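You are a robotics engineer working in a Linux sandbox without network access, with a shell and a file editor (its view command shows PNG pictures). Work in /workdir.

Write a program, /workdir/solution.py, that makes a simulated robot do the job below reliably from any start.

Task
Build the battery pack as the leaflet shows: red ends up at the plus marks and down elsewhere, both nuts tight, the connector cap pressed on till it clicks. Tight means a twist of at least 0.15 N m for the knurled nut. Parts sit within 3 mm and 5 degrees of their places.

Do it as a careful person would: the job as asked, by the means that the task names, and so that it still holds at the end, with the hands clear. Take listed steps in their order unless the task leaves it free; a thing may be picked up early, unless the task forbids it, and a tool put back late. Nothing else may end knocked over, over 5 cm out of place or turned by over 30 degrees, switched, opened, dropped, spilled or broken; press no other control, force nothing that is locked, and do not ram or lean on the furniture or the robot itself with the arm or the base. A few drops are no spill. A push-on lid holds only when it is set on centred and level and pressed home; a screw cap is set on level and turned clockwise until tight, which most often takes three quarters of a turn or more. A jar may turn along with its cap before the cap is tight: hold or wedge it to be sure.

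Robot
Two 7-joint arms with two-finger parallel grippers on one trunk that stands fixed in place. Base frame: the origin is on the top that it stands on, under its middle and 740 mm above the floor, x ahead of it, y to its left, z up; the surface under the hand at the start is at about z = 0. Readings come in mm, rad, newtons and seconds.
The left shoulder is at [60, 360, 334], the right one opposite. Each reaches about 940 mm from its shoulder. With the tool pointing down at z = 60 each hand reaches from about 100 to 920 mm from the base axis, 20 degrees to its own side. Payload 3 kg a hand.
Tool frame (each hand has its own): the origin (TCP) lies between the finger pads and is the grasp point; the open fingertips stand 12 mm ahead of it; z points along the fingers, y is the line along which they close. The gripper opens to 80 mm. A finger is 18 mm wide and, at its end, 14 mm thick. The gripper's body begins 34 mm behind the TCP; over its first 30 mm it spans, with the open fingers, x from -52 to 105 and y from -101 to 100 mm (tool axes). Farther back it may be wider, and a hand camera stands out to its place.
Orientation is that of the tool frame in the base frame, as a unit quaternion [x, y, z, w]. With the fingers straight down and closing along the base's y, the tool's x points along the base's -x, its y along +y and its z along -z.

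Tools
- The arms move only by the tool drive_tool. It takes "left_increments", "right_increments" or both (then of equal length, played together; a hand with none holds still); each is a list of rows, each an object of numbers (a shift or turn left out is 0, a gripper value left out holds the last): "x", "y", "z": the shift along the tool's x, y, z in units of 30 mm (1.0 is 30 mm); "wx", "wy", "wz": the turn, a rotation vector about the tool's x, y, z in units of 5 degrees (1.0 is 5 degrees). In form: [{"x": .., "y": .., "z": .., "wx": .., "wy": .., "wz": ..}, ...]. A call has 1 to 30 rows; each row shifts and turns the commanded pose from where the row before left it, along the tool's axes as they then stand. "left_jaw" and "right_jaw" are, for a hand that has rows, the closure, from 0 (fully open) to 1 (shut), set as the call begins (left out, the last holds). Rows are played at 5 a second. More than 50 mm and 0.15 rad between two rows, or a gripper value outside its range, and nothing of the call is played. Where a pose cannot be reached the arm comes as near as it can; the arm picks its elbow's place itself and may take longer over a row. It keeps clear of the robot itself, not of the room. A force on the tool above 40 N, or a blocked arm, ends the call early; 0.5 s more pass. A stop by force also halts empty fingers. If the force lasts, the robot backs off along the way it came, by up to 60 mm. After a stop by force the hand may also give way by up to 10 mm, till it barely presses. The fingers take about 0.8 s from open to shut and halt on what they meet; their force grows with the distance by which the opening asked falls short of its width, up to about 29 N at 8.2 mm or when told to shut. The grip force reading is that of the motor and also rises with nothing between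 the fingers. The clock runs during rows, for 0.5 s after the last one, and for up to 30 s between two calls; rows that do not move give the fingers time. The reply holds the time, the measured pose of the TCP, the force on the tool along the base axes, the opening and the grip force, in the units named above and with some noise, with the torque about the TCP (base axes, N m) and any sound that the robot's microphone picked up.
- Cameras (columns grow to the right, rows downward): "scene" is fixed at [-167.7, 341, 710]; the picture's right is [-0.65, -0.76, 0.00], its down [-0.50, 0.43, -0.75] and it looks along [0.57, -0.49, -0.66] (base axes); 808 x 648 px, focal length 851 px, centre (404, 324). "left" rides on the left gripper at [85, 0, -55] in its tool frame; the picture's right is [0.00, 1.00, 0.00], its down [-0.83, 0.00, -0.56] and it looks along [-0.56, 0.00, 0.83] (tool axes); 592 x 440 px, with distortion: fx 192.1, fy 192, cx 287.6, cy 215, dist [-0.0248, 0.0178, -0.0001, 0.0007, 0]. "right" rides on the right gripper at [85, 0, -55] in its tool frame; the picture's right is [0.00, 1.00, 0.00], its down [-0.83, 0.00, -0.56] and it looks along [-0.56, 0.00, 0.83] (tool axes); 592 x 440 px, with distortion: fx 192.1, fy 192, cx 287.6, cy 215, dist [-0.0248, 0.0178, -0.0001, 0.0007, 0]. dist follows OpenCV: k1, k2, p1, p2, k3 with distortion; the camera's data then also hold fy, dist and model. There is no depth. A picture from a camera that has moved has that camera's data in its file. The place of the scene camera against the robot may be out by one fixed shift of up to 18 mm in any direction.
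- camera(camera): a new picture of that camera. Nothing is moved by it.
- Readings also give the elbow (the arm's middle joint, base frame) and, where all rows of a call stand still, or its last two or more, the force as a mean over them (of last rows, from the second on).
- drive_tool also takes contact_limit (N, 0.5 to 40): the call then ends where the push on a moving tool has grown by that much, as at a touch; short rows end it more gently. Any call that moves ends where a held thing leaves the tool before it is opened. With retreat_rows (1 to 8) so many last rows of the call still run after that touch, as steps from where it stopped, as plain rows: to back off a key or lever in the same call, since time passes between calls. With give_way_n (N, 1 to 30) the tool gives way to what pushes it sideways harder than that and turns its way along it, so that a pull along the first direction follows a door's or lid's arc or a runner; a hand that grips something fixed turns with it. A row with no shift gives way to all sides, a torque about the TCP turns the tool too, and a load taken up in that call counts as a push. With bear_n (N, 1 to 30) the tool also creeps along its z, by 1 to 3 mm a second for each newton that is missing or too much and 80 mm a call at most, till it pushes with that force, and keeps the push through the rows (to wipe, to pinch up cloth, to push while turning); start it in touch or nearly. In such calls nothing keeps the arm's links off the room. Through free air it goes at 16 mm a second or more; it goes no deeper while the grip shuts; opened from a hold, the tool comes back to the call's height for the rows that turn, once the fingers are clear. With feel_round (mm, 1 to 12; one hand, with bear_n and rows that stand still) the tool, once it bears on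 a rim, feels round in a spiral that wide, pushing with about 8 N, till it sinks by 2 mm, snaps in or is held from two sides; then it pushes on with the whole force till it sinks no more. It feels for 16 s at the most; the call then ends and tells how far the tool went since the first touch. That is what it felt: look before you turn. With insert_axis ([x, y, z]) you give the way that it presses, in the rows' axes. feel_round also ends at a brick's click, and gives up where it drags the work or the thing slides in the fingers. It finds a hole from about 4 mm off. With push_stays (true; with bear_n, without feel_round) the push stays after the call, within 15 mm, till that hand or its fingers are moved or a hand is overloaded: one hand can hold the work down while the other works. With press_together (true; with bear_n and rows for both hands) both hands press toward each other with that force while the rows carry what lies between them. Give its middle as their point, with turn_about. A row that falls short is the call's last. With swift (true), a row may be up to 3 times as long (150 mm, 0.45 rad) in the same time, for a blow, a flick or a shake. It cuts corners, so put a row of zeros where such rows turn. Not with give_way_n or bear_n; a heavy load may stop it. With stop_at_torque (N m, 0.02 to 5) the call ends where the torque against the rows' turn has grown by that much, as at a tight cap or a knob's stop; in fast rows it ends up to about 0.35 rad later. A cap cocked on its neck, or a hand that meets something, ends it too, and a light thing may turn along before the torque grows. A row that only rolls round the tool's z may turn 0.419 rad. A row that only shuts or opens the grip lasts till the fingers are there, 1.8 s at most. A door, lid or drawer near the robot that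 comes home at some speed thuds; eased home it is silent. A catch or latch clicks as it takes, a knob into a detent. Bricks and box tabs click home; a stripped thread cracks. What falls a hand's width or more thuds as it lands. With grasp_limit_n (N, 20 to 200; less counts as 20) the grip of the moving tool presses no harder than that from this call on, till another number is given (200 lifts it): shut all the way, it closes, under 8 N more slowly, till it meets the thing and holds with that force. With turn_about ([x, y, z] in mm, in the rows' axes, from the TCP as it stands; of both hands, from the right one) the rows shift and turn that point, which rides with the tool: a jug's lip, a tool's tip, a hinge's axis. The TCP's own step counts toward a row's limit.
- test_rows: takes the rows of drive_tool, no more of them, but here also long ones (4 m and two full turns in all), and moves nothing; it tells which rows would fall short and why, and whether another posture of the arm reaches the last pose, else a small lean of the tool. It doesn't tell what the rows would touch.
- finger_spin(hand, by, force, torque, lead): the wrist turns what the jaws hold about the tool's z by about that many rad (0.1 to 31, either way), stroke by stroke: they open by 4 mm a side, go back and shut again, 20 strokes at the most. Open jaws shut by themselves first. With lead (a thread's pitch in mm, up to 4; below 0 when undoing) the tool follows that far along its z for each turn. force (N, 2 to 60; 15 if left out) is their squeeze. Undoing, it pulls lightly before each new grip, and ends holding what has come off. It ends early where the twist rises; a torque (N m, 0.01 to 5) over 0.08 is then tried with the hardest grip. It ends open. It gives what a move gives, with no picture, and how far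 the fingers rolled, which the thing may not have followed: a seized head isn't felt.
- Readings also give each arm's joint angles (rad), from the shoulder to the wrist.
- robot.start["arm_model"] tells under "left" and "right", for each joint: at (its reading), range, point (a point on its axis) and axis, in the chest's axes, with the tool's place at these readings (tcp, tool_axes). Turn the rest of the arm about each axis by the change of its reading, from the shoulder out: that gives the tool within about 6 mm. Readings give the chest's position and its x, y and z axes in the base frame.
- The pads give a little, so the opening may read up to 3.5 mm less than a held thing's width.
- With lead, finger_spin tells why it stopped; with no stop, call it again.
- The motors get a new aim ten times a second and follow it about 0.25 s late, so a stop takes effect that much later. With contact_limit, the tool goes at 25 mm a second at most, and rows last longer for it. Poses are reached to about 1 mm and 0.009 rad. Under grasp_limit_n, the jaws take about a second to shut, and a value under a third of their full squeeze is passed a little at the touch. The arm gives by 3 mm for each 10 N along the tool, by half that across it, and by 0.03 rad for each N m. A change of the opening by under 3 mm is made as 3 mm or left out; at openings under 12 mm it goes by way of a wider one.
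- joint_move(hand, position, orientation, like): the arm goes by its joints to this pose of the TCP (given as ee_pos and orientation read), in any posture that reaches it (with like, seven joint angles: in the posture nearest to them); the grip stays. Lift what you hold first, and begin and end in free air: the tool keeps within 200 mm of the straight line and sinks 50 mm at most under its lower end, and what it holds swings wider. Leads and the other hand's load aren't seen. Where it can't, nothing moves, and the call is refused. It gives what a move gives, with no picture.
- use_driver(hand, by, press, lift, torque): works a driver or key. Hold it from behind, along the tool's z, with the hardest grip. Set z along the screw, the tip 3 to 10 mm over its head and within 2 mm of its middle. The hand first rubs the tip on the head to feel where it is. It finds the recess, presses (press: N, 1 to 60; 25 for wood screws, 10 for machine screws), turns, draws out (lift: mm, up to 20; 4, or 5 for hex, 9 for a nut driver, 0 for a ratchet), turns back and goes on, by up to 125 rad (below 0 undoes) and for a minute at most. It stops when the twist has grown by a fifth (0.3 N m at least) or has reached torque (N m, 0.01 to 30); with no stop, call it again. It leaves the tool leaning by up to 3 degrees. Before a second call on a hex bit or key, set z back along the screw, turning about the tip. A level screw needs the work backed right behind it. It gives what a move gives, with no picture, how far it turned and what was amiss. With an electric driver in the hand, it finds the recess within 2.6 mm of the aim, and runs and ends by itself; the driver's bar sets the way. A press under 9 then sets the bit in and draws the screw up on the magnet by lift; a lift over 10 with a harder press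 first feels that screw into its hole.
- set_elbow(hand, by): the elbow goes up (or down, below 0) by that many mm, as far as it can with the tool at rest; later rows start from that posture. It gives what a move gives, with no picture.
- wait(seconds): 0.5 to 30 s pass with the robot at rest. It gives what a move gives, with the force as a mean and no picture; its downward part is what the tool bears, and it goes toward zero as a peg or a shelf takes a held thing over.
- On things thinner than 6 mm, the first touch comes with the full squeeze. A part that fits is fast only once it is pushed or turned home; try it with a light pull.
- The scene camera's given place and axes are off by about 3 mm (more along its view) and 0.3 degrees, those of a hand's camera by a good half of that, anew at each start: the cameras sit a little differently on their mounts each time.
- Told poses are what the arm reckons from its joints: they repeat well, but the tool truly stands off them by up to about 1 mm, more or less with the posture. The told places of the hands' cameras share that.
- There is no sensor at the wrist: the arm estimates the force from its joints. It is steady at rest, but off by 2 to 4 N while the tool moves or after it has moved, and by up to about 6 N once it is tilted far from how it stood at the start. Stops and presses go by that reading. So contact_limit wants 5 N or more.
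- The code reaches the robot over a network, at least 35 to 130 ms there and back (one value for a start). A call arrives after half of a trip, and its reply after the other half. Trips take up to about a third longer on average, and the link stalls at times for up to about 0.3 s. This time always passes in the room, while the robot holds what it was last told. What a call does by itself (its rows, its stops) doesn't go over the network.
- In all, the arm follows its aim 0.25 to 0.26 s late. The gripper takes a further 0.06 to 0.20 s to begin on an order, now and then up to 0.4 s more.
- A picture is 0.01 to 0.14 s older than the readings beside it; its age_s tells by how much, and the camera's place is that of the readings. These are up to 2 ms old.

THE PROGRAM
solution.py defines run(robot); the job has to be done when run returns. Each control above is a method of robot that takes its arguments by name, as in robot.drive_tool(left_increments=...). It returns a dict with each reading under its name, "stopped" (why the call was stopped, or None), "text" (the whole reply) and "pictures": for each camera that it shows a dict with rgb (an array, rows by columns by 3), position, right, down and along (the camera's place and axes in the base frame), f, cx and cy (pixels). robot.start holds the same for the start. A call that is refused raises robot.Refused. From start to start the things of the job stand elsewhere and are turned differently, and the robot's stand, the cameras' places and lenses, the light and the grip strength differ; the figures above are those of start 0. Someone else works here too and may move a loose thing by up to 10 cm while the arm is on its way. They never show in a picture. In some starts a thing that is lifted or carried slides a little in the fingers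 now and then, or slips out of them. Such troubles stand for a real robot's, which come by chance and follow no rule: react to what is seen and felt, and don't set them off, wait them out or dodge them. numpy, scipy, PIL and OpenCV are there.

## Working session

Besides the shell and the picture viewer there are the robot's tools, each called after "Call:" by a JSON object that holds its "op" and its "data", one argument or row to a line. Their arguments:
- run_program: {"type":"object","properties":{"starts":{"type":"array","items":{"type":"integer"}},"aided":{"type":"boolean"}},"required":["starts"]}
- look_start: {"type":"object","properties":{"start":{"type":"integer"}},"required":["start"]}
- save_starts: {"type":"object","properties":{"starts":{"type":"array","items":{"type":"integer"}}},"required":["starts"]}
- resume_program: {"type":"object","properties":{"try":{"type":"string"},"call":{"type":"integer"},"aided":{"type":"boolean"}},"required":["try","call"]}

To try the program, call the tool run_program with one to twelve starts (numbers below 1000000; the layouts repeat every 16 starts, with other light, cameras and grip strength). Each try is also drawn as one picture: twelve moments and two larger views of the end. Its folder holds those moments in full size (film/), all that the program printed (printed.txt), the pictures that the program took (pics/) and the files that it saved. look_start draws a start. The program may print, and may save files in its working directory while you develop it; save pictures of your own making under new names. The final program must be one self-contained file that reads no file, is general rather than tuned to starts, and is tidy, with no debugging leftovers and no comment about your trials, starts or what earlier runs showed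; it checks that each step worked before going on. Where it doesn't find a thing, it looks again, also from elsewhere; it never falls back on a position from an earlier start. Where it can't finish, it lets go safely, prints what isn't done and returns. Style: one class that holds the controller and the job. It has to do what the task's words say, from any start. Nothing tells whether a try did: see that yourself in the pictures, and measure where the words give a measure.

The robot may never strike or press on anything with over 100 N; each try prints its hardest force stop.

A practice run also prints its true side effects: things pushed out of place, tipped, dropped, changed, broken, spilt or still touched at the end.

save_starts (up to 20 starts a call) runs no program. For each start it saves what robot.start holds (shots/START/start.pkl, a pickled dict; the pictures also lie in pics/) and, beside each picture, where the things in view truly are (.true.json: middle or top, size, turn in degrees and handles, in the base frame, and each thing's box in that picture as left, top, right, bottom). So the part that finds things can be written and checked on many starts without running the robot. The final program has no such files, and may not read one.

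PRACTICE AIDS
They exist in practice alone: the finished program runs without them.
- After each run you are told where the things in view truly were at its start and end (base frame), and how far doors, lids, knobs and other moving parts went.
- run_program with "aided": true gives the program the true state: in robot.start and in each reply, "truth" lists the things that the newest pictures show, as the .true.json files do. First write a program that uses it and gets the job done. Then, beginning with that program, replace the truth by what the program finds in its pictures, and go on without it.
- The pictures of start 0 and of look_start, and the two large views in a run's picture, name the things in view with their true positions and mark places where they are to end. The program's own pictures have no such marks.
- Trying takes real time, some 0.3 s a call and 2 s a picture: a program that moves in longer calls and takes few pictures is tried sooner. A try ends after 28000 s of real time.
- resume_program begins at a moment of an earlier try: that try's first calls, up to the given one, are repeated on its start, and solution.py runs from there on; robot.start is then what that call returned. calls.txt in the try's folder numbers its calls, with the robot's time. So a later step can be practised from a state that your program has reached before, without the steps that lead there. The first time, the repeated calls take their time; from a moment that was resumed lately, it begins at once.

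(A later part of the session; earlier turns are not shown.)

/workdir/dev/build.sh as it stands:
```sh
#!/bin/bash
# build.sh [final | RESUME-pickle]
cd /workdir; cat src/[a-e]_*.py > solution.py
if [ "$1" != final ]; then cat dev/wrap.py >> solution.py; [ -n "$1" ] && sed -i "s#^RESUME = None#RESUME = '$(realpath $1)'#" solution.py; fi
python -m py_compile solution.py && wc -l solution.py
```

```bash
cd /workdir; sed -n 1,300p src/e_job.py
```

```text
# ---------------------------------------------------------------- the job

HANDS = ('left', 'right')
READY = [.7, -.3, 0, 2.25, 0, 1.2, -.7]  # joint angles of either arm, high over the mat
AWAY = [.2, -.6, -1.3, 2.2, -.6, 1.1, 0]  # and out at its own side
MIDWAY = np.mean([READY, AWAY], axis=0).tolist()
NUT_TORQUE = .25


def leaflet_steps(plus):
    """The leaflet's steps, each a list of places in the base's frame; those of one step are filled in any order."""
    def places(kind, spots, height):
        return [SimpleNamespace(kind=kind, pose=pose((*spot, height)), filled=False) for spot in spots]

    cells = places('cell', WELLS, 11.5)
    for cell, red_up in zip(cells, np.repeat(plus, 2)):
        cell.pose[:3, :3] = turn('x', 0 if red_up else 180)
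    return [cells[:4], cells[4:], places('sleeve', RODS, 15), places('collar', [(0, 0)], 39.5),
            places('bridge', POCKETS, 51.5), places('cover', [(0, 0)], 52.5), places('nut', RODS, 62.5),
            places('cap', [PLUG], -1.5)]


class PackBuilder:
    """Drives one arm at a time, with the other out of the way. A setback is raised as a RuntimeError."""

    def __init__(self, robot):
        self.robot = robot
        self.reply = robot.start
        self.arms = {hand: arm_model(robot.start, hand) for hand in HANDS}
        self.mounts = {hand: pose() for hand in HANDS}
        self.calibrated = set()
        self.hand = None
        self.aim = None
        self.held = None
        self.snaps = 0
        self.base = self.leaflet = None
        self.steps = []
        self.parts = []
        self.clutter = np.zeros((0, 3))
        self.bumps = np.zeros((0, 3))

    # ------------------------------------------------------------ moving

    def reading(self, name):
        return self.reply[f'{self.hand}_{name}']

    def tool(self):
        return pose(self.reading('ee_pos'), Rotation.from_quat(self.reading('orientation')).as_matrix())

    def play(self, rows, **options):
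        self.reply = self.robot.drive_tool(**{f'{self.hand}_increments': rows}, **options)
        self.snaps += 'snap' in self.reply['text']
        if self.held and self.reading('width') < self.held.width - 5:
            kind, self.held, self.aim = self.held.kind, None, self.tool()
            raise RuntimeError(f'the {kind} has slipped out of the fingers')

    def drive(self, path, step=45, contact=None):
        """Moves through the poses. With a contact limit it tells whether it has touched something on the way."""
        poses = subdivided([self.aim, *path], step, .14)
        rows = rows_along([*poses, poses[-1]])
        for first in range(0, len(rows), 30):
            self.play(rows[first:first + 30], **({'contact_limit': contact} if contact else {}))
            self.aim = poses[min(first + 30, len(poses) - 1)]
            if self.reply['stopped'] or np.linalg.norm((self.tool() - self.aim)[:3, 3]) > 7:
                self.aim = self.tool()
                if contact:
                    return True
                raise RuntimeError(f'the {self.hand} arm fell short: {self.reply["stopped"]}')
        return False

    def settle(self, target, tolerance=.3):
        """Works off what the tool stands beside the target."""
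        for _ in range(5):
            error = np.r_[(target - self.tool())[:3, 3],
                          Rotation.from_matrix(target[:3, :3] @ self.tool()[:3, :3].T).as_rotvec()]
            if np.linalg.norm(error * [1, 1, .5, 50, 50, 50]) < 1.3 * tolerance:
                break
            self.drive([nudged(self.aim, .8 * error)])

    def set_jaws(self, width):
        self.play([{'x': 0.}], **{f'{self.hand}_jaw': float(np.clip(1 - width / 80, 0, 1))})

    def can_drive(self, path):
        try:
            rows = rows_along([self.aim, *path])
            return 'fall short' not in self.robot.test_rows(**{f'{self.hand}_increments': rows})['text']
        except self.robot.Refused:
            return False

    def paths(self, terrain, target, width, held=None, start=None):
        arm = self.arms[self.hand]
        roll = self.reading('joint angles')[6] if start is None else inverse(arm, start[None])[0][0, 6]
        load = carry(held.held, SHAPES[held.kind].corners) if held else np.zeros((0, 3))
        return routes(arm, terrain, self.aim if start is None else start, roll, target, width, load,
                      self.base.pose[:3, 3] * [0, 1, 0] + (380, 0, 230))

    def travel(self, terrain, target):
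        """Goes to the target over everything, if a way there is found."""
        path = next(filter(self.can_drive, self.paths(terrain, target, self.reading('width'), self.held)), None)
        if path:
            self.drive(path)
        return bool(path)

    def assume(self, *postures):
        """Takes the arm by its joints through the postures."""
        for joints in postures:
            target = forward(self.arms[self.hand], np.array([joints]))[0][0]
            self.reply = self.robot.joint_move(hand=self.hand, position=target[:3, 3].tolist(), like=joints,
                                               orientation=Rotation.from_matrix(target[:3, :3]).as_quat().tolist())
            self.aim = self.tool()

    def withdraw(self):
        """Takes the hand up from the work and back into the ready posture."""
        terrain, upright = self.terrain(), forward(self.arms[self.hand], np.array([READY]))[0][0]
        if not self.travel(terrain, upright):
            self.drive([shifted(self.aim, UP * max(0, 300 - self.aim[2, 3]))])
        self.assume(READY)

    def take_up(self, hand):
        """Makes a hand the working one, with its camera calibrated."""
        if hand != self.hand:
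            self.withdraw()
            self.assume(MIDWAY, AWAY)
            self.hand = hand
            self.assume(MIDWAY, READY)
        if hand not in self.calibrated:
            self.look_at_base()

    # ------------------------------------------------------------ what stands where

    def open_places(self):
        return [place for step in self.steps for place in step if not place.filled]

    def place_for(self, part):
        return next(place for place in self.open_places() if place.kind == part.kind)

    def goal(self, place):
        return self.base.pose @ place.pose

    def pack(self, before=None):
        """The base with what is on it, or with all that will be on it when the last part of a kind is due."""
        places = [place for step in self.steps for place in step]
        due = max([i for i, place in enumerate(places) if place.kind == before and not place.filled], default=0)
        return [self.base] + [thing_at(place.kind, self.goal(place))
                              for i, place in enumerate(places) if place.filled or i < due]

    def things(self, but=None):
        return [self.leaflet, *self.pack(), *(part for part in self.parts if part is not but)]

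    def terrain(self, things=None):
        return relief(mat_under(self.base), things or self.things(), np.vstack([self.clutter, self.bumps]))

    def terrain_when_due(self, part):
        order = [step[0].kind for step in self.steps]
        later = [p for p in self.parts if order.index(p.kind) > order.index(part.kind)]
        return self.terrain([self.leaflet, *self.pack(part.kind), *later])

    # ------------------------------------------------------------ looking

    def picture(self):
        picture = self.robot.camera(camera=self.hand)['pictures'][self.hand]
        return make_view(picture, self.hand, self.mounts[self.hand], self.tool(), self.reading('width'))

    def look(self, point, yaw, distances, tilts, but=None):
        """Pictures of a point, from as near and with the hand turned as nearly to the yaw as can be: one or none."""
        terrain = self.terrain()
        tools, yaws, reaches = viewpoints(point, distances, tilts)
        costs = reaches / 40 + np.abs(wrapped(np.radians(yaws - yaw))) * 3
        costs += effort(self.arms[self.hand], terrain, tools, self.reading('width'))
        costs[room(terrain, hand_points(tools, self.reading('width'))) < len(MARGINS)] = np.inf
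        if but:
            eyes = tools[:, :3] @ (85, 0, -55, 1)
            costs += [0 if cost == np.inf or in_sight(eye, point[None], self.things(but))[0] else 4
                      for eye, cost in zip(eyes, costs)]
        for index in cheapest(costs, 6):
            if self.travel(terrain, tools[index]):
                return [self.picture()]
        return []

    def look_at_base(self, views=()):
        """Views of the base from several sides, which also calibrate the hand's camera."""
        views = list(views)
        for yaw in (0, -55, -110, 110, 55):
            views += self.look(self.base.pose[:3, 3], yaw, (100, 130), (0,))
        calibrate(self.base, views, self.mounts)
        if agreement(self.base, views[-3:], self.pack()[1:])[0] < .3:
            raise RuntimeError('the base is not where it was taken to be')
        self.calibrated.add(self.hand)
        return views

    def begin(self):
        """Finds the base and the leaflet from high up, puts one arm out of the way and reads the marks."""
        views = []
        for self.hand, side in zip(HANDS[::-1], (-1, 1)):
            self.aim = self.tool()
            self.drive([shifted(self.aim, UP * max(0, 340 - self.aim[2, 3])),
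                        pose((370, 260 * side - 50, 330), turn('y', 25) @ DOWN)])
            views.append(self.picture())
            if side < 0:
                self.assume(MIDWAY, AWAY)
        for y in (-40, -220, 100):
            self.drive([pose((370, y, 330), self.aim[:3, :3])])
            views.append(self.picture())
            self.base = find_base(views)
            self.leaflet = self.base and find_leaflet(views, self.base)
            if self.leaflet:
                break
        else:
            raise RuntimeError('the mat with the base and the leaflet are not in sight')
        views = self.look_at_base([view for view in views if view.hand == self.hand])
        for yaw in (20, -20, 180):
            plus = plus_columns(self.base, views)
            if plus is not None:
                break
            views += self.look(self.base.pose[:3, 3], yaw, (90,), (-15,))
        else:
            raise RuntimeError('the marks on the base cannot be read')
        self.steps = leaflet_steps(plus)
        return views

    def missing(self):
        return {kind: sum(place.kind == kind for place in self.open_places())
                - sum(part.kind == kind for part in self.parts) for kind in KINDS}

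    def survey(self, views=(), wide=False):
        """Looks over the whole mat and round it, keeps the parts that are still in place and finds the others."""
        views = list(views)
        self.set_jaws(80)
        sides = (-330, -165, 0, 165, 330) if wide else (-250, -85, 85, 250)
        for row, x in enumerate((-140, 0, 130) if wide else (-100, 70)):
            for y in sides[::(-1) ** row]:
                views += self.look(self.base.pose[:3, 3] * [1, 1, 0] + (x, y, 0), 0, (185, 230), (20,))
        self.find_base_again(views)
        self.leaflet = find_leaflet(views, self.base) or self.leaflet
        mat = mat_under(self.base)
        self.parts = [part for part in self.parts if self.still_there(part, best_views(views, part.pose[:3, 3], 4))]
        old = list(self.parts)
        for margin in (110, 110, 320 if wide else 180):
            if any(self.missing().values()):
                self.parts += find_parts(views, mat, self.leaflet, self.pack() + self.parts, self.missing(), margin)
        self.clutter = find_clutter(views, mat, self.leaflet, self.pack() + self.parts)
        for part in [part for part in self.parts if not any(part is kept for kept in old)]:
            part.views = best_views(views, part.pose[:3, 3], 3)
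            if part.kind in ('nut', 'cap') or not part.resting or abs(part.pose[2, 2]) < .9 or score(part) < .35:
                self.inspect(part)

    def find_base_again(self, views):
        """Follows the base if it has been moved."""
        others = self.pack()[1:]
        if score(refit(self.base, views, RESTING, others)) < .2:
            self.base = find_base(views) or self.base
        self.base = refit(self.base, best_views(views, self.base.pose[:3, 3], 6), RESTING, self.pack()[1:])

    def still_there(self, part, views):
        seen = fit(part, views, RESTING if part.resting else TUMBLED, self.things(part))
        return score(seen) > .3 and np.linalg.norm((seen.pose - part.pose)[:3, 3]) < 2.5

    def inspect(self, part):
        """Looks closely from several sides at how a part lies; it is forgotten if it isn't there."""
        middle, others = part.pose[:3, 3], self.things(part)
        level = np.argmin(np.abs(part.pose[2, :3]) + [0, .5, .2])
        yaw = np.degrees(np.arctan2(part.pose[1, level], part.pose[0, level]))
        views = []
        for aside in (0, 180, 90, -90):
            views += self.look(middle, yaw + aside, (60, 90, 125), (-15, 0) if part.kind == 'cap' else (-15, 0, 20),
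                               but=part)
            if aside:
                seen = identify(part.kind, middle, views + part.views, mat_under(self.base), others)
                turned = cap_turned_to_opening(seen, views, others) if part.kind == 'cap' else seen.pose
                if score(seen) > .3 and turned is not None:
                    break
        part.unclear = turned is None
        part.pose, part.resting = seen.pose if part.unclear else turned, seen.resting
        part.views, part.checked = views, False
        if score(seen) <= .3:
            self.forget(part)

    def forget(self, part):
        self.parts = [other for other in self.parts if other is not part]

    def find_all(self):
        """Surveys the work until every part that is still to be fitted is found, if need be with the other hand."""
        for attempt in range(3):
            if not any(self.missing().values()):
                return
            if attempt == 2:
                self.take_up(HANDS[self.hand == HANDS[0]])
            self.survey(wide=attempt > 0)

    # ------------------------------------------------------------ planning

    def plans(self, hand, terrain, part, place, purpose):
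        """Grips with the pose at which the part is then let go, and their costs, the better grips first."""
        arm, goal, spots = self.arms[hand], self.goal(place), {}
        later = None if purpose == 'fit' else self.terrain_when_due(part)
        for grip_cost, grip in ranked_grips(arm, terrain, grips(part, goal, purpose))[:30]:
            if purpose == 'fit':
                targets = ranked_targets(arm, terrain, grip, seats(part.kind, goal), 0)[:2]
```

```bash
cd /workdir; sed -n 301,600p src/e_job.py; cat dev/lg.sh
```

```text
            else:
                key = tuple(grip.up.round(2))
                spots[key] = spots.get(key) or resting_places(terrain, part, grip.up)
                targets = ranked_targets(arm, terrain, grip, *spots[key])[:60:6]
                targets = islice((t for t in targets if self.leads_on(settled(grip, t[1]), place, later)), 2)
            for cost, target in targets:
                yield grip_cost + cost, grip, target

    def leads_on(self, part, place, terrain):
        """Whether a part that lies so can be fitted, or else turned further."""
        goal = self.goal(place)
        upright = part.pose[2, 2] * goal[2, 2] > .9 or (part.kind == 'sleeve' and part.pose[2, 2] < -.9)
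        if upright:
            return any(cost < 7 for hand in HANDS for cost, *_ in islice(self.plans(hand, terrain, part, place, 'fit'), 1))
        return any(ranked_grips(arm, terrain, grips(part, goal, 'turn')) for arm in self.arms.values())

    def try_to(self, purpose, part, place):
        """Carries a part to its place or to a better spot by the best plan that the arms can follow, if any."""
        terrain = self.terrain(self.things(part))
        choices = []
        for hand in HANDS:
            plans = self.plans(hand, terrain, part, place, purpose)
            first = next(plans, None)
            if first:
                choices.append((first[0] + 2 * (hand != self.hand), hand, chain([first], islice(plans, 14))))
        for _, hand, plans in sorted(choices):
            self.take_up(hand)
            for _, grip, target in plans:
                path = self.whole_way(terrain, part, grip, target, purpose == 'fit')
                if path:
                    if self.pick(part, grip, path):
                        self.fit_in(place, target) if purpose == 'fit' else self.put_down(target)
                    return True
        return False

    def whole_way(self, terrain, part, grip, target, fitting):
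        """The path to over the part, if the arm can also take it from there and bring it to the target."""
        release = target @ np.linalg.inv(grip.held)
        rise = HOLDS[part.kind].travel + 8 if fitting else HOVER
        for path in self.paths(self.terrain(), hover_over(grip.tool), max(grip.opening, self.reading('width'))):
            if self.can_drive([*path, grip.tool]):
                onward = self.paths(terrain, shifted(release, rise * UP), grip.width, grip, start=grip.tool)
                if any(self.can_drive([*path, grip.tool, *rest, release]) for rest in onward):
                    return path
        return None

    def clear_the_way(self):
        """Moves the parts that could no longer be taken once the pack has grown. Tells whether it has moved one."""
        for part in self.parts:
            if not part.checked:
                place = self.place_for(part)
                options, terrain = grips(part, self.goal(place), 'shift'), self.terrain_when_due(part)
                part.checked = any(ranked[0][0] < 4 for arm in self.arms.values()
                                   for ranked in [ranked_grips(arm, terrain, options)] if ranked)
                if not part.checked and part.moves < 2 and self.try_to('shift', part, place):
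                    return True
        return False

    def work_on(self, step):
        """Fits one part of the step, or else brings one nearer to being fitted."""
        def amiss(part, place):
            return -abs(part.pose[2, 2]) if part.kind == 'sleeve' else -part.pose[2, 2] * place.pose[2, 2]

        pairs = sorted(((part, place) for place in step for part in self.parts
                        if part.kind == place.kind and not place.filled), key=lambda pair: round(amiss(*pair)))
        for purpose, least, most in (('fit', -1, -.85), ('turn', -.95, .5), ('shift', -1, .5), ('turn', .5, 1),
                                     ('shift', .5, 1)):
            for part, place in pairs:
                if (least - .01 <= amiss(part, place) <= most + .01 and (purpose == 'shift' or not part.unclear)
                        and self.try_to(purpose, part, place)):
                    return
        for part, _ in pairs[:1]:
            for other in sorted(self.parts, key=lambda p: np.linalg.norm((p.pose - part.pose)[:3, 3]))[1:4]:
                if other.moves < 1 and self.try_to('shift', other, self.place_for(other)):
                    return
        raise RuntimeError(f'no {step[0].kind} can be reached')

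    # ------------------------------------------------------------ handling

    def pick(self, part, grip, path):
        """Takes a part after a last look. Tells whether it has; if it lies otherwise than planned for, it hasn't."""
        self.drive(path[:-1])
        self.set_jaws(grip.opening)
        views = [self.picture()]
        for other in self.parts:
            if vanished(views[0], other, self.things(other)):
                raise RuntimeError(f'a {other.kind} is no longer where it was')
        self.drive(path[-1:], step=30)
        views.append(self.picture())
        seen = (refit(part, views, RESTING, self.things(part)) if part.resting
                else refit(part, views + part.views, TUMBLED, self.things(part)))
        if score(seen) < .25:
            raise RuntimeError(f'the {part.kind} is no longer where it was')
        tool = seen.pose @ np.linalg.inv(part.pose) @ grip.tool
        part.pose = seen.pose
        if apart(tool, grip.tool) > 5:
            return False
        self.drive([hover_over(tool)])
        self.settle(hover_over(tool), .4)
        self.drive([shifted(self.aim, (tool - hover_over(tool))[:3, 3])], step=5, contact=8)
        if self.tool()[2, 3] > tool[2, 3] + 3:
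            raise RuntimeError(f'the fingers have met something on the way down to the {part.kind}')
        self.set_jaws(0)
        self.forget(part)
        if not grip.width - 4 < self.reading('width') < grip.opening - 3:
            self.set_jaws(grip.opening)
            raise RuntimeError(f'the fingers have missed the {part.kind}')
        self.held = grip
        grip.held = shifted(np.eye(4), (np.linalg.inv(self.tool()) @ tool)[:3, 3] * [0, 0, 1]) @ grip.held
        grip.width, grip.moves = min(grip.width, self.reading('width') + 1), part.moves + 1
        self.drive([shifted(self.aim, 20 * UP)], step=10)
        return True

    def bring(self, target):
        """Carries the held part to high over a target and takes a view of it there."""
        release = target @ np.linalg.inv(self.held.held)
        path = next(filter(self.can_drive, self.paths(self.terrain(), shifted(release, UP * HOVER), self.held.width,
                                                      self.held)), None)
        if not path:
            raise RuntimeError(f'no way is found for the {self.held.kind}')
        self.drive(path[:-1])
        return self.look_at_load()

    def look_at_load(self):
        """A view of the held part, by which its pose in the tool is corrected."""
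        view, tool = self.picture(), self.tool()
        load = in_fingers(thing_at(self.held.kind, tool @ self.held.held), view, tool, self.pack())
        self.held.held = np.linalg.inv(tool) @ load.pose
        return view

    def let_go(self):
        """Opens the fingers a little and lifts them off."""
        width, self.held = self.reading('width'), None
        self.set_jaws(width + RELEASE + 1)
        self.drive([hover_over(self.aim)], step=12)

    def put_down(self, target):
        """Sets the held part down and looks at how it has come to rest."""
        grip = self.held
        self.bring(target)
        over = shifted(target @ np.linalg.inv(grip.held), 10 * UP)
        self.drive([over], step=30)
        self.settle(over, .6)
        self.drive([shifted(self.aim, -16 * UP)], step=2, contact=5)
        self.let_go()
        expected = settled(grip, target)
        views = [self.picture()]
        part = refit(expected, views, RESTING, self.things())
        part.views, part.moves = views, grip.moves
        self.parts.append(part)
        if part.kind == 'cap' or score(part) < .4 or apart(part.pose, expected.pose) > 8:
            self.inspect(part)

    def fit_in(self, place, target):
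        """Lowers the held part into its place, makes it fast and checks that it is there."""
        hold, seat = HOLDS[place.kind], np.linalg.inv(self.base.pose) @ target
        snaps = self.snaps
        view, high = self.bring(target), self.aim
        for _ in range(3):
            load = thing_at(place.kind, self.tool() @ self.held.held)
            base = fit(self.base, [view], spread((1, 1, .01), (.02, .02, .5)), [*self.pack()[1:], load])
            release = (base if score(base) > .3 else self.base).pose @ seat @ np.linalg.inv(self.held.held)
            over = shifted(release, (hold.travel + 6) * UP)
            self.drive([over], step=25)
            self.settle(over)
            if self.lower(release, hold):
                break
            self.drive([shifted(self.aim, (high - self.aim)[2, 3] * UP)], step=15)
            view = self.look_at_load()
        else:
            raise RuntimeError(f'the {place.kind} does not go into its place')
        if place.kind == 'cap':
            self.press_home(snaps)
        if place.kind == 'nut':
            self.tighten()
        else:
            self.let_go()
        self.confirm(place)

    def lower(self, release, hold):
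        """Lowers the held part, feeling for the way in where it meets a rim. Tells whether it has gone in."""
        def gap():
            return (self.tool() - release)[2, 3]

        for felt in range(3):
            self.drive([shifted(self.aim, -(gap() + 4 * (self.held.kind != 'cell')) * UP)], step=4, contact=6)
            if gap() < (3 if felt else min(3, hold.travel / 3)):
                return True
            if felt < 2:
                self.play([{'x': 0.}], bear_n=6, feel_round=4, insert_axis=(-self.tool()[2, :3]).tolist())
                self.aim = self.tool()
        return False

    def press_home(self, snaps):
        """Pushes the cap down, harder and harder, until it has clicked."""
        start = self.aim
        for _ in range(14):
            if self.reading('ft_force')[2] > (12 if self.snaps > snaps else 28):
                break
            self.drive([shifted(self.aim, -1.5 * UP)], contact=20)
        self.drive([start])
        if self.snaps == snaps:
            raise RuntimeError('the cap has not clicked')

    def tighten(self):
        """Spins the nut down until it is tight, and lifts the fingers off."""
        self.held = None
        for _ in range(5):
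            self.reply = self.robot.finger_spin(hand=self.hand, by=31, lead=.8, torque=NUT_TORQUE)
            if self.reply['stopped']:
                break
        tight, self.aim = 'torque asked' in str(self.reply['stopped']), self.tool()
        self.drive([hover_over(self.aim)], step=12)
        if not tight:
            raise RuntimeError('the nut has not become tight')

    def confirm(self, place):
        """Counts a place as filled if the part is seen in it; one that sits askew is noted as still loose."""
        expected, views = thing_at(place.kind, self.goal(place)), [self.picture()]
        for yaw in (0, 90, -90, None):
            seen = fit(expected, views, spread((1, 1, .02), (.02, .02, .02)), self.pack())
            if score(seen) > .3 and apart(seen.pose, expected.pose) < 2:
                place.filled = True
                return
            if yaw is not None:
                views += self.look(expected.pose[:3, 3], yaw, (70, 100), (0, -15))
        seen = max((refit(thing_at(place.kind, shifted(expected.pose, rise * UP)), views, TUMBLED, self.pack())
                    for rise in (0, 6, 12, 20)), key=score)
        place.filled = score(seen) > .2 and apart(seen.pose, expected.pose) < 3
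        if not place.filled:
            if score(seen) > .3:
                seen.resting, seen.views = False, views
                self.parts.append(seen)
            raise RuntimeError(f'the {place.kind} is not in its place')

    def set_aside(self):
        """Lifts what the hand still holds and puts it down on free ground."""
        self.drive([shifted(self.aim, max(0, 175 - self.aim[2, 3]) * UP)], step=15)
        grip, terrain = self.held, self.terrain()
        grip.tool = self.tool()
        places = resting_places(terrain, thing_at(grip.kind, grip.tool @ grip.held), grip.up)
        for _, target in ranked_targets(self.arms[self.hand], terrain, grip, *places)[:60:6]:
            release = target @ np.linalg.inv(grip.held)
            if any(self.can_drive([*path, release])
                   for path in self.paths(terrain, shifted(release, HOVER * UP), grip.width, grip)):
                return self.put_down(target)
        raise RuntimeError(f'there is no room to put the {grip.kind} down')

    # ------------------------------------------------------------ the whole job

    def recover(self):
        """Frees the hand after a setback and takes stock again."""
        self.aim = self.tool()
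        if self.held:
            self.set_aside()
        self.withdraw()
        self.survey(self.begin() if not self.steps else ())

    def build(self):
        setbacks, upset = 0, False
        for _ in range(90):
            try:
                surveyed = upset or not self.steps
                if upset:
                    self.recover()
                elif not self.steps:
                    self.survey(self.begin())
                upset = False
                step = next((step for step in self.steps if not all(place.filled for place in step)), None)
                if not step:
                    break
                if self.missing()[step[0].kind] or surveyed:
                    self.find_all()
                if not self.clear_the_way():
                    self.work_on(step)
            except (RuntimeError, self.robot.Refused) as setback:
                print('Setback:', setback)
                setbacks, upset = setbacks + 1, True
                if setbacks > 10:
                    break
        self.aim = self.tool()
        self.withdraw()
        left = [place.kind for place in self.open_places()]
        print('Not fitted: ' + ', '.join(left) if left else 'The pack is built.')


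def run(robot):
    PackBuilder(robot).build()
#!/bin/bash
# condensed log
grep -vE '^      (cell|bridge|sleeve|collar|cover|nut|cap)\[|find_base_again|take_up' $1 | sed -E 's/stops so far: [0-9]+, the hardest at [0-9]+ N( \| )?//; s/stopped in row [0-9]+ \((left|right) hand\): //; s/the (left|right) tool went since the first touch/went/; s/it sank and bears again, or is held from two sides/sank/; s/ +/ /g; s/\[ /[/g; s/-0\. /0 /g; s/ cpu[0-9]+//' | grep -vE '^ (drive_|joint_) .* w [0-9.]+ ?$' | cut -c1-170
```

```bash
cd /workdir; dev/build.sh
```

```text
1771 solution.py
```

Call:
{"op": "run_program", "data": {
  "starts": [0,2,7,8],
  "aided": true
}}

```text
start 0: the program ran to its end; ended at 1588 s after 997 calls; force stops 0; side effects: none; picture: runs/022_start0/film.png
truly, at the start (base frame, mm): lithium cell middle [362.0, 178.0, 47.0], turned -90.0 degrees; lithium cell middle [200.0, 8.0, 33.0], turned 132.0 degrees; lithium cell middle [514.0, 140.0, 9.0], turned -92.0 degrees; lithium cell middle [424.0, 132.0, 47.0], turned 120.0 degrees; lithium cell middle [362.0, 86.0, 47.0], turned -170.0 degrees; lithium cell middle [424.0, 86.0, 47.0], turned -100.0 degrees; lithium cell middle [447.0, -18.0, 47.0], turned -131.0 degrees; lithium cell middle [313.0, 72.0, 47.0], turned -133.0 degrees; rod sleeve middle [367.0, 230.0, 15.0], turned 177.0 degrees; contact bridge middle [248.0, -74.0, 22.0], turned 54.0 degrees; rod sleeve middle [274.0, -211.0, 29.0], turned 154.0 degrees; contact bridge middle [197.0, -370.0, 8.0], turned -136.0 degrees; cell collar middle [414.0, -304.0, 24.0], turned 93.0 degrees; pack cover middle [344.0, -272.0, 25.0], turned -90.0 degrees; knurled nut middle [195.0, 86.0, 10.0], turned 90.0 degrees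; knurled nut middle [255.0, -5.0, 21.0], turned -90.0 degrees
truly, at the end (base frame, mm): lithium cell middle [329.0, -105.0, 52.0], turned -42.0 degrees; lithium cell middle [328.0, -82.0, 52.0], turned -91.0 degrees; lithium cell middle [351.0, -82.0, 52.0], turned -23.0 degrees; lithium cell middle [352.0, -104.0, 52.0], turned 134.0 degrees; lithium cell middle [352.0, -59.0, 52.0], turned -172.0 degrees; lithium cell middle [328.0, -59.0, 52.0], turned 112.0 degrees; lithium cell middle [352.0, -36.0, 52.0], turned -178.0 degrees; lithium cell middle [329.0, -36.0, 52.0], turned -133.0 degrees; contact bridge middle [340.0, -48.0, 92.0], turned 89.0 degrees; rod sleeve middle [341.0, -10.0, 55.0], turned 157.0 degrees; contact bridge middle [340.0, -93.0, 92.0], turned 179.0 degrees; cell collar middle [341.0, -70.0, 80.0], turned 89.0 degrees; pack cover middle [340.0, -70.0, 93.0], turned -91.0 degrees; knurled nut middle [339.0, -130.0, 103.0], turned -40.0 degrees; knurled nut middle [340.0, -10.0, 103.0], turned -143.0 degrees; connector cap middle [404.0, -264.0, 21.0], turned 133.0 degrees
t=1588 / Setback: no cap can be reached / Setback: no cap can be reached / Setback: no cap can be reached / Setback: no cap can be reached / Setback: no cap can be reached / Setback: no cap can be reached / Setback: no cap can be reached / Setback: no cap can be reached

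start 2: the program ran to its end; ended at 1640 s after 1030 calls; force stops 0; side effects: none; picture: runs/022_start2/film.png
truly, at the start (base frame, mm): lithium cell middle [312.0, 228.0, 47.0], turned -90.0 degrees; lithium cell middle [220.0, 134.0, 47.0], turned -104.0 degrees; lithium cell middle [452.0, -83.0, 24.0], turned 91.0 degrees; lithium cell middle [374.0, 182.0, 47.0], turned 120.0 degrees; lithium cell middle [312.0, 136.0, 47.0], turned -170.0 degrees; lithium cell middle [374.0, 136.0, 47.0], turned -100.0 degrees; lithium cell middle [360.0, -85.0, 47.0], turned 116.0 degrees; lithium cell middle [348.0, -121.0, 47.0], turned -109.0 degrees; rod sleeve middle [348.0, 277.0, 6.0], turned 175.0 degrees; contact bridge middle [164.0, 158.0, 22.0], turned -105.0 degrees; rod sleeve middle [384.0, 284.0, 15.0], turned -178.0 degrees; contact bridge middle [190.0, -306.0, 19.0], turned 38.0 degrees; cell collar middle [385.0, -244.0, 24.0], turned 93.0 degrees; pack cover middle [294.0, -222.0, 25.0], turned -90.0 degrees; knurled nut middle [141.0, 100.0, 7.0], turned -129.0 degrees; knurled nut middle [214.0, 20.0, 21.0], turned 76.0 degrees
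truly, at the end (base frame, mm): lithium cell middle [279.0, -31.0, 52.0], turned -119.0 degrees; lithium cell middle [279.0, -54.0, 52.0], turned 56.0 degrees; lithium cell middle [279.0, -8.0, 52.0], turned -161.0 degrees; lithium cell middle [279.0, 15.0, 52.0], turned 114.0 degrees; contact bridge middle [291.0, 4.0, 92.0], turned -180.0 degrees; contact bridge middle [290.0, -42.0, 92.0], turned 90.0 degrees; cell collar middle [290.0, -20.0, 80.0], turned 90.0 degrees; pack cover middle [290.0, -20.0, 93.0], turned -90.0 degrees; knurled nut middle [291.0, 41.0, 103.0], turned -92.0 degrees; knurled nut middle [290.0, -79.0, 103.0], turned 58.0 degrees; connector cap middle [290.0, -107.0, 39.0], turned 90.0 degrees; battery kit leaflet middle [564.0, -48.0, 133.0], turned -87.0 degrees; cell holder middle [290.0, -34.0, 60.0], turned -90.0 degrees; folded orange t-shirt middle [40.0, -1023.0, 31.0], turned -89.0 degrees; battery kit board middle [290.0, -20.0, 13.0], turned -90.0 degrees; folded orange t-shirt middle [49.0, -1018.0, 10.0], turned -91.0 degrees
t=1640 / Setback: the cell has slipped out of the fingers / Setback: the cell has slipped out of the fingers / Setback: the cell has slipped out of the fingers / Setback: the cell has slipped out of the fingers / Setback: the collar has slipped out of the fingers / The pack is built.

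start 7: the program ran to its end; ended at 1099 s after 610 calls; force stops 0; side effects: none; picture: runs/022_start7/film.png
truly, at the start (base frame, mm): lithium cell middle [362.0, 178.0, 47.0], turned -90.0 degrees; lithium cell middle [234.0, 109.0, 47.0], turned -77.0 degrees; lithium cell middle [502.0, -78.0, 24.0], turned -48.0 degrees; lithium cell middle [424.0, 132.0, 47.0], turned 120.0 degrees; lithium cell middle [362.0, 86.0, 47.0], turned -170.0 degrees; lithium cell middle [424.0, 86.0, 47.0], turned -100.0 degrees; lithium cell middle [492.0, -179.0, 33.0], turned 174.0 degrees; lithium cell middle [491.0, -140.0, 33.0], turned 17.0 degrees; rod sleeve middle [233.0, -127.0, 29.0], turned 126.0 degrees; contact bridge middle [277.0, -203.0, 22.0], turned -99.0 degrees; rod sleeve middle [226.0, -76.0, 29.0], turned 118.0 degrees; contact bridge middle [229.0, -302.0, 22.0], turned 57.0 degrees; cell collar middle [430.0, -268.0, 24.0], turned -90.0 degrees; pack cover middle [344.0, -272.0, 25.0], turned -90.0 degrees; knurled nut middle [227.0, 70.0, 21.0], turned 90.0 degrees; knurled nut middle [192.0, -47.0, 7.0], turned 71.0 degrees
truly, at the end (base frame, mm): lithium cell middle [328.0, -104.0, 52.0], turned -165.0 degrees; lithium cell middle [351.0, -104.0, 52.0], turned 119.0 degrees; lithium cell middle [329.0, -58.0, 52.0], turned 112.0 degrees; lithium cell middle [329.0, -81.0, 52.0], turned -95.0 degrees; lithium cell middle [329.0, -35.0, 52.0], turned -46.0 degrees; contact bridge middle [340.0, -93.0, 92.0], turned -91.0 degrees; rod sleeve middle [340.0, -130.0, 55.0], turned 83.0 degrees; contact bridge middle [340.0, -47.0, 92.0], turned 90.0 degrees; cell collar middle [340.0, -70.0, 80.0], turned -90.0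 degrees; pack cover middle [340.0, -70.0, 93.0], turned -90.0 degrees; knurled nut middle [340.0, -10.0, 103.0], turned 54.0 degrees; knurled nut middle [340.0, -130.0, 103.0], turned 110.0 degrees; connector cap middle [340.0, -158.0, 39.0], turned 90.0 degrees; orange crew t-shirt middle [98.0, -650.0, 30.0], its own corners (two of the hem, then the upper outer ends) [[21.0, -629.0, 2.0], [87.0, -679.0, 5.0], [86.0, -736.0, 1.0], [43.0, -561.0, 1.0]], the middle of its top edge [197.0, -675.0, 9.0], 18% lying open; battery kit leaflet middle [615.0, -70.0, 133.0], turned -90.0 degrees; cell holder middle [340.0, -84.0, 60.0], turned -90.0 degrees
t=1099 / The pack is built.

start 8: the program ran to its end; ended at 1133 s after 806 calls; force stops 0; side effects: none; picture: runs/022_start8/film.png
truly, at the start (base frame, mm): lithium cell middle [362.0, 178.0, 47.0], turned -90.0 degrees; lithium cell middle [217.0, 176.0, 47.0], turned -117.0 degrees; lithium cell middle [362.0, 132.0, 47.0], turned 50.0 degrees; lithium cell middle [424.0, 132.0, 47.0], turned 120.0 degrees; lithium cell middle [362.0, 86.0, 47.0], turned -170.0 degrees; lithium cell middle [424.0, 86.0, 47.0], turned -100.0 degrees; lithium cell middle [501.0, -93.0, 27.0], turned 122.0 degrees; lithium cell middle [444.0, -174.0, 47.0], turned -74.0 degrees; rod sleeve middle [199.0, 222.0, 15.0], turned -149.0 degrees; contact bridge middle [255.0, -181.0, 22.0], turned 84.0 degrees; rod sleeve middle [294.0, -113.0, 29.0], turned -88.0 degrees; contact bridge middle [238.0, -379.0, 8.0], turned -63.0 degrees; cell collar middle [430.0, -268.0, 24.0], turned -90.0 degrees; pack cover middle [344.0, -272.0, 25.0], turned -90.0 degrees; knurled nut middle [179.0, 62.0, 7.0],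 turned -91.0 degrees; knurled nut middle [275.0, -3.0, 21.0], turned -176.0 degrees
truly, at the end (base frame, mm): lithium cell middle [329.0, -104.0, 52.0], turned -97.0 degrees; rod sleeve middle [339.0, -129.0, 56.0], turned -75.0 degrees; contact bridge middle [339.0, -92.0, 92.0], turned -90.0 degrees; cell collar middle [340.0, -70.0, 80.0], turned -91.0 degrees; pack cover middle [340.0, -70.0, 93.0], turned -91.0 degrees; knurled nut middle [242.0, -239.0, 21.0], turned 150.0 degrees; cell holder middle [340.0, -84.0, 60.0], turned -90.0 degrees; battery kit board middle [340.0, -70.0, 13.0], turned -90.0 degrees; orange crew t-shirt middle [99.0, -650.0, 30.0], its own corners (two of the hem, then the upper outer ends) [[21.0, -629.0, 2.0], [87.0, -679.0, 5.0], [86.0, -736.0, 1.0], [43.0, -561.0, 1.0]], the middle of its top edge [197.0, -675.0, 9.0], 18% lying open; battery kit leaflet middle [607.0, -72.0, 133.0], turned -91.0 degrees; folded orange t-shirt middle [90.0, -1073.0, 31.0], turned -89.0 degrees; folded orange t-shirt middle [99.0, -1068.0, 10.0], turned -91.0 degrees
t=1133 / Setback: the cell has slipped out of the fingers / Setback: the collar has slipped out of the fingers / Setback: the left arm fell short: None / Setback: the left arm fell short: None / Setback: the left arm fell short: None / Setback: the left arm fell short: None / Setback: the left arm fell short: None / Setback: the left arm fell short: None
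```

```bash
cd /workdir; dev/lg.sh runs/022_start0/log.txt | wc; dev/lg.sh runs/022_start0/log.txt | grep -E '^\[|Setb|base|cap' | cut -c1-150 | head -150
```

```text
    256    3074   16565
[0 0s None] begin
[8 11s left] look_at_base 
[27 36s left] survey 
[52 54s left] inspect cell[514.2 139.8 9. ] up[1. 0 -0.]
[58 95s left] inspect cap[175.3 -173. 7.5] up[0 0. 1.]
[64 108s left] inspect nut[255.1 -5.4 21. ] up[0. 0 1.]
[70 121s left] inspect nut[195.3 85.1 9.8] up[1. 0 0.]
 base [340.1 -70.4 40.5 0. 0. -89.9] missing {} clutter 41245
[78 132s left] pick bridge[196.9 -370.6 7.5] up[0. 0. 1.] grip([196.9 -370.6 20.3] 166/-30 w13 o30 c5.2) 
[93 160s left] put_down [260. -280. 21.5]
[101 171s left] inspect bridge[260.3 -277.5 21.5] up[0 0 1.]
[110 188s left] pick cell[313.3 71.5 46.5] up[0. 0 1.] grip([313.3 71.5 81. ] -81/0 w18 o30 c0.0) 
[120 204s left] fit_in cell[-34.5 -11.5 11.5] [328.6 -35.9 63. ]
 fit_in.fit base e0.78 c0.87 s0.71 d[-0.1 -0.1 0. 0 0 -0.2]
[132 217s left] confirm cell[-34.5 -11.5 11.5]
[135 217s left] pick cell[446.9 -18.3 46.5] up[0. 0. 1.] grip([446.8 -18.3 81. ] -154/0 w18 o30 c0.0) 
[146 231s left] fit_in cell[-34.5 11.5 11.5] [351.6 -35.8 63. ]
 fit_in.fit base e0.73 c0.93 s0.70 d[0 -0.2 0. 0 0 -0.3]
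[158 244s left] confirm cell[-34.5 11.5 11.5]
[161 244s left] pick cell[424. 85.7 46.5] up[0 0. -1.] grip([424. 85.7 81. ] 47/0 w18 o30 c0.0) 
[173 263s left] fit_in cell[-11.5 -11.5 11.5] [328.6 -58.9 63. ]
 fit_in.fit base e0.71 c0.82 s0.63 d[0. -0.1 0. 0 0. 0. ]
[185 280s left] confirm cell[-11.5 -11.5 11.5]
[188 280s left] pick cell[362.3 85.5 46.5] up[0. 0 -1.] grip([362.3 85.5 81. ] -174/0 w18 o30 c0.0) 
[200 295s left] fit_in cell[-11.5 11.5 11.5] [351.6 -58.8 63. ]
 fit_in.fit base e0.74 c0.93 s0.70 d[-0.2 -0.3 0. 0. 0 -0.2]
[210 323s left] confirm cell[-11.5 11.5 11.5]
[213 323s left] pick cell[200.2 7.4 32.5] up[0 0. 1.] grip([200.3 7.4 67. ] 120/0 w18 o30 c0.0) 
[223 336s left] fit_in cell[11.5 -11.5 11.5] [328.7 -81.9 63. ]
 fit_in.fit base e0.70 c0.92 s0.66 d[0.6 -0.1 0. 0 0 0.1]
[235 352s left] confirm cell[11.5 -11.5 11.5]
[238 352s left] pick cell[362. 177.3 46.5] up[0 0. -1.] grip([362. 177.3 81. ] -150/0 w18 o30 c0.0) 
[252 368s left] fit_in cell[34.5 -11.5 11.5] [328.7 -104.9 63. ]
 fit_in.fit base e0.65 c0.84 s0.58 d[0.3 -0.1 0. 0 0 0. ]
[264 382s left] confirm cell[34.5 -11.5 11.5]
[267 382s left] pick cell[424. 131.8 46.5] up[0 0. -1.] grip([424. 131.8 81. ] -164/0 w18 o30 c0.0) 
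[278 395s left] fit_in cell[34.5 11.5 11.5] [351.7 -104.8 63. ]
 fit_in.fit base e0.66 c0.94 s0.64 d[0.4 -0.1 0 0. 0. -0.1]
[288 425s left] confirm cell[34.5 11.5 11.5]
[291 425s left] pick cell[514.4 139.9 9. ] up[1. 0. -0.] grip([492.9 140.8 14. ] 177/4 w18 o30 c1.5) 
[301 440s left] put_down [420. 280. 9.]
[321 453s left] pick cell[421.4 280.1 9. ] up[1. 0. 0.] grip([402.8 298.3 16.2] -44/-29 w18 o30 c3.0) 
[335 472s left] put_down [420. 260. 32.5]
[345 483s left] pick cell[419.4 260.5 32.5] up[0 0 1.] grip([419.4 260.5 67. ] -115/0 w18 o30 c0.0) 
[357 498s left] fit_in cell[11.5 11.5 11.5] [351.7 -81.8 63. ]
 fit_in.fit base e0.55 c0.85 s0.49 d[-0.3 0.3 0 0. 0. 0.1]
[368 529s left] confirm cell[11.5 11.5 11.5]
[371 529s left] pick sleeve[274. -211.4 28.3] up[0. 0. 1.] grip([274. -211.4 44.8] -109/0 w12 o24 c0.0) 
[381 541s left] fit_in sleeve[-60. 0. 15.] [340.1 -10.4 55.5]
 fit_in.fit base e0.68 c0.93 s0.65 d[0.8 0 0. 0 0. 0. ]
[393 556s left] confirm sleeve[-60. 0. 15.]
[396 556s left] pick sleeve[366.9 229.7 14.3] up[0 0. 1.] grip([366.9 229.7 30.8] -78/0 w12 o24 c0.0) 
[406 569s left] fit_in sleeve[60. 0. 15.] [340.2 -130.4 55.5]
 fit_in.fit base e0.68 c0.75 s0.56 d[0.1 0.3 0. 0 0. 0.2]
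[418 586s left] confirm sleeve[60. 0. 15.]
[421 586s left] pick collar[414. -304.4 24.1] up[0. 0. 1.] grip([416.9 -363.3 28.1] -87/-4 w52 o64 c4.0) 
[433 602s left] put_down [420. -200. 24.]
[445 613s left] pick collar[420.2 -199.9 24. ] up[0. 0 1.] grip([420.2 -199.9 27.5] -89/0 w52 o64 c0.0) 
[454 624s left] fit_in collar[0. 0. 39.5] [340.1 -70.4 80. ]
 fit_in.fit base e0.34 c0.69 s0.26 d[0. 0.5 0. 0. 0. 0 ]
[466 638s left] confirm collar[0. 0. 39.5]
[469 638s left] pick bridge[248. -74.4 21.5] up[0. 0 1.] grip([248. -74.4 33.3] 144/15 w13 o25 c0.3) 
[478 652s left] fit_in bridge[-23. 0. 51.5] [340.1 -47.4 92. ]
 fit_in.fit base e0.63 c0.92 s0.60 d[0.3 0.6 0 0. 0 -0.1]
[492 684s left] confirm bridge[-23. 0. 51.5]
[495 684s left] pick bridge[259.3 -278.6 21.5] up[0 0 1.] grip([259.3 -278.6 33. ] -105/0 w13 o25 c0.0) 
[505 697s left] fit_in bridge[23. 0. 51.5] [340.2 -93.4 92. ]
 fit_in.fit base e0.57 c0.89 s0.52 d[-0.5 0.8 0 0 0 0.1]
[517 710s left] confirm bridge[23. 0. 51.5]
[520 710s left] pick cover[344. -272.5 25. ] up[0. 0 1.] grip([344. -272.5 28. ] -89/0 w52 o64 c0.0) 
[534 726s left] fit_in cover[0. 0. 52.5] [340.1 -70.4 93. ]
 fit_in.fit base e0.34 c0.25 s0.16 d[-0.3 0.4 0. 0. 0 0.1]
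[542 735s left] confirm cover[0. 0. 52.5]
[545 735s left] pick nut[255.2 -5.3 21. ] up[0. 0 1.] grip([255.2 -5.3 28. ] -49/0 w20 o32 c0.0) 
[559 751s left] fit_in nut[-60. 0. 62.5] [340.1 -10.4 107.5]
 fit_in.fit base e0.58 c0.91 s0.54 d[0.1 0.7 0. 0. 0. 0.4]
[568 760s left] tighten
[572 918s left] confirm nut[-60. 0. 62.5]
[573 918s left] withdraw
[580 936s right] look_at_base
[598 958s right] pick nut[195.5 85.3 9.8] up[1. 0. 0.] grip([189.8 85.4 17.5] 0/-24 w20 o32 c4.0) 
[608 973s right] put_down [240. 100. 22.4]
[618 988s right] inspect nut[238.3 98.7 21. ] up[0 0. 1.]
[626 999s right] pick nut[238.4 98.9 21. ] up[0 0 1.] grip([238.4 98.9 28. ] 35/0 w19 o31 c0.0) 
[637 1012s right] fit_in nut[60. 0. 62.5] [339.8 -129.2 107.3]
 fit_in.fit base e0.44 c0.84 s0.39 d[0.8 -0.3 0 0. 0. -0.7]
[649 1029s right] tighten
[653 1190s right] confirm nut[60. 0. 62.5]
[656 1190s right] pick cap[175.1 -173. 7.5] up[0. 0 -1.] grip([175.9 -168. 17.5] 81/45 w21 o33 c3.8) 
 pick.refit cap e0.67 c0.83 s0.59 d[-0.1 0.2 0 0. 0 -1.1] true-est [0 -0.2 0.5]
[670 1209s right] put_down [400. -280. 22.7]
 held cap s0.53 d[0 0. 0.1 0 0 0. ]
 put_down.refit cap e0.75 c0.75 s0.62 d[2.8 -5.6 0 0 0 0.4]
[678 1220s right] inspect cap[402.8 -285.6 21. ] up[-1. 0. -0.]
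[686 1229s right] pick cap[401.9 -282.7 20.3] up[-1. 0 -0.1] grip([401.8 -282.5 28.5] 123/-9 w21 o35 c1.3) 
 pick.refit cap e0.67 c0.74 s0.55 d[-0.3 -0.2 -0.2 5.2 2.4 2.4]
[700 1252s right] put_down [400. -260. 21.]
 held cap s0.43 d[-2.5 2.5 -0.7 0 0 0 ]
 put_down.refit cap e0.45 c0.62 s0.33 d[0.7 -1.4 0 0. 0 0.6]
[708 1260s right] inspect cap[400.7 -261.4 21. ] up[-1. 0 0.]
Setback: no cap can be reached
[714 1270s right] recover
[714 1270s right] withdraw
[717 1279s right] survey 
 base [339.8 -69.6 40.3 0. 0 -90.4] missing {} clutter 5587
Setback: no cap can be reached
[742 1298s right] recover
[742 1298s right] withdraw
[745 1311s right] survey 
 base [339.8 -69.9 40.3 0. 0 -90.2] missing {} clutter 5632
Setback: no cap can be reached
[770 1329s right] recover
[770 1329s right] withdraw
[773 1342s right] survey 
 base [339.5 -70.2 40.3 0. 0 -90.6] missing {} clutter 5028
Setback: no cap can be reached
[798 1360s right] recover
[798 1360s right] withdraw
[801 1373s right] survey 
 base [339.7 -70.4 40.3 0. 0 -90.7] missing {} clutter 5278
Setback: no cap can be reached
[826 1391s right] recover
[826 1391s right] withdraw
[829 1404s right] survey 
 base [339.8 -70.6 40.3 0. 0 -90.8] missing {} clutter 5485
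Setback: no cap can be reached
[854 1422s right] recover
[854 1422s right] withdraw
[857 1434s right] survey 
 base [339.7 -69.9 40.3 0. 0 -90.5] missing {} clutter 5163
Setback: no cap can be reached
[882 1452s right] recover
[882 1452s right] withdraw
[885 1465s right] survey 
 base [339.9 -69.8 40.3 0. 0 -90.2] missing {} clutter 5539
Setback: no cap can be reached
[910 1483s right] recover
[910 1483s right] withdraw
[913 1495s right] survey 
 base [339.8 -70.1 40.3 0. 0 -90.6] missing {} clutter 5673
Setback: no cap can be reached
[938 1513s right] recover
[938 1513s right] withdraw
[941 1526s right] survey 
 base [339.8 -69.8 40.3 0. 0 -90.6] missing {} clutter 5158
Setback: no cap can be reached
[966 1545s right] recover
[966 1545s right] withdraw
[969 1557s right] survey 
 base [339.7 -70.4 40.3 0.1 0 -90.7] missing {} clutter 5494
```

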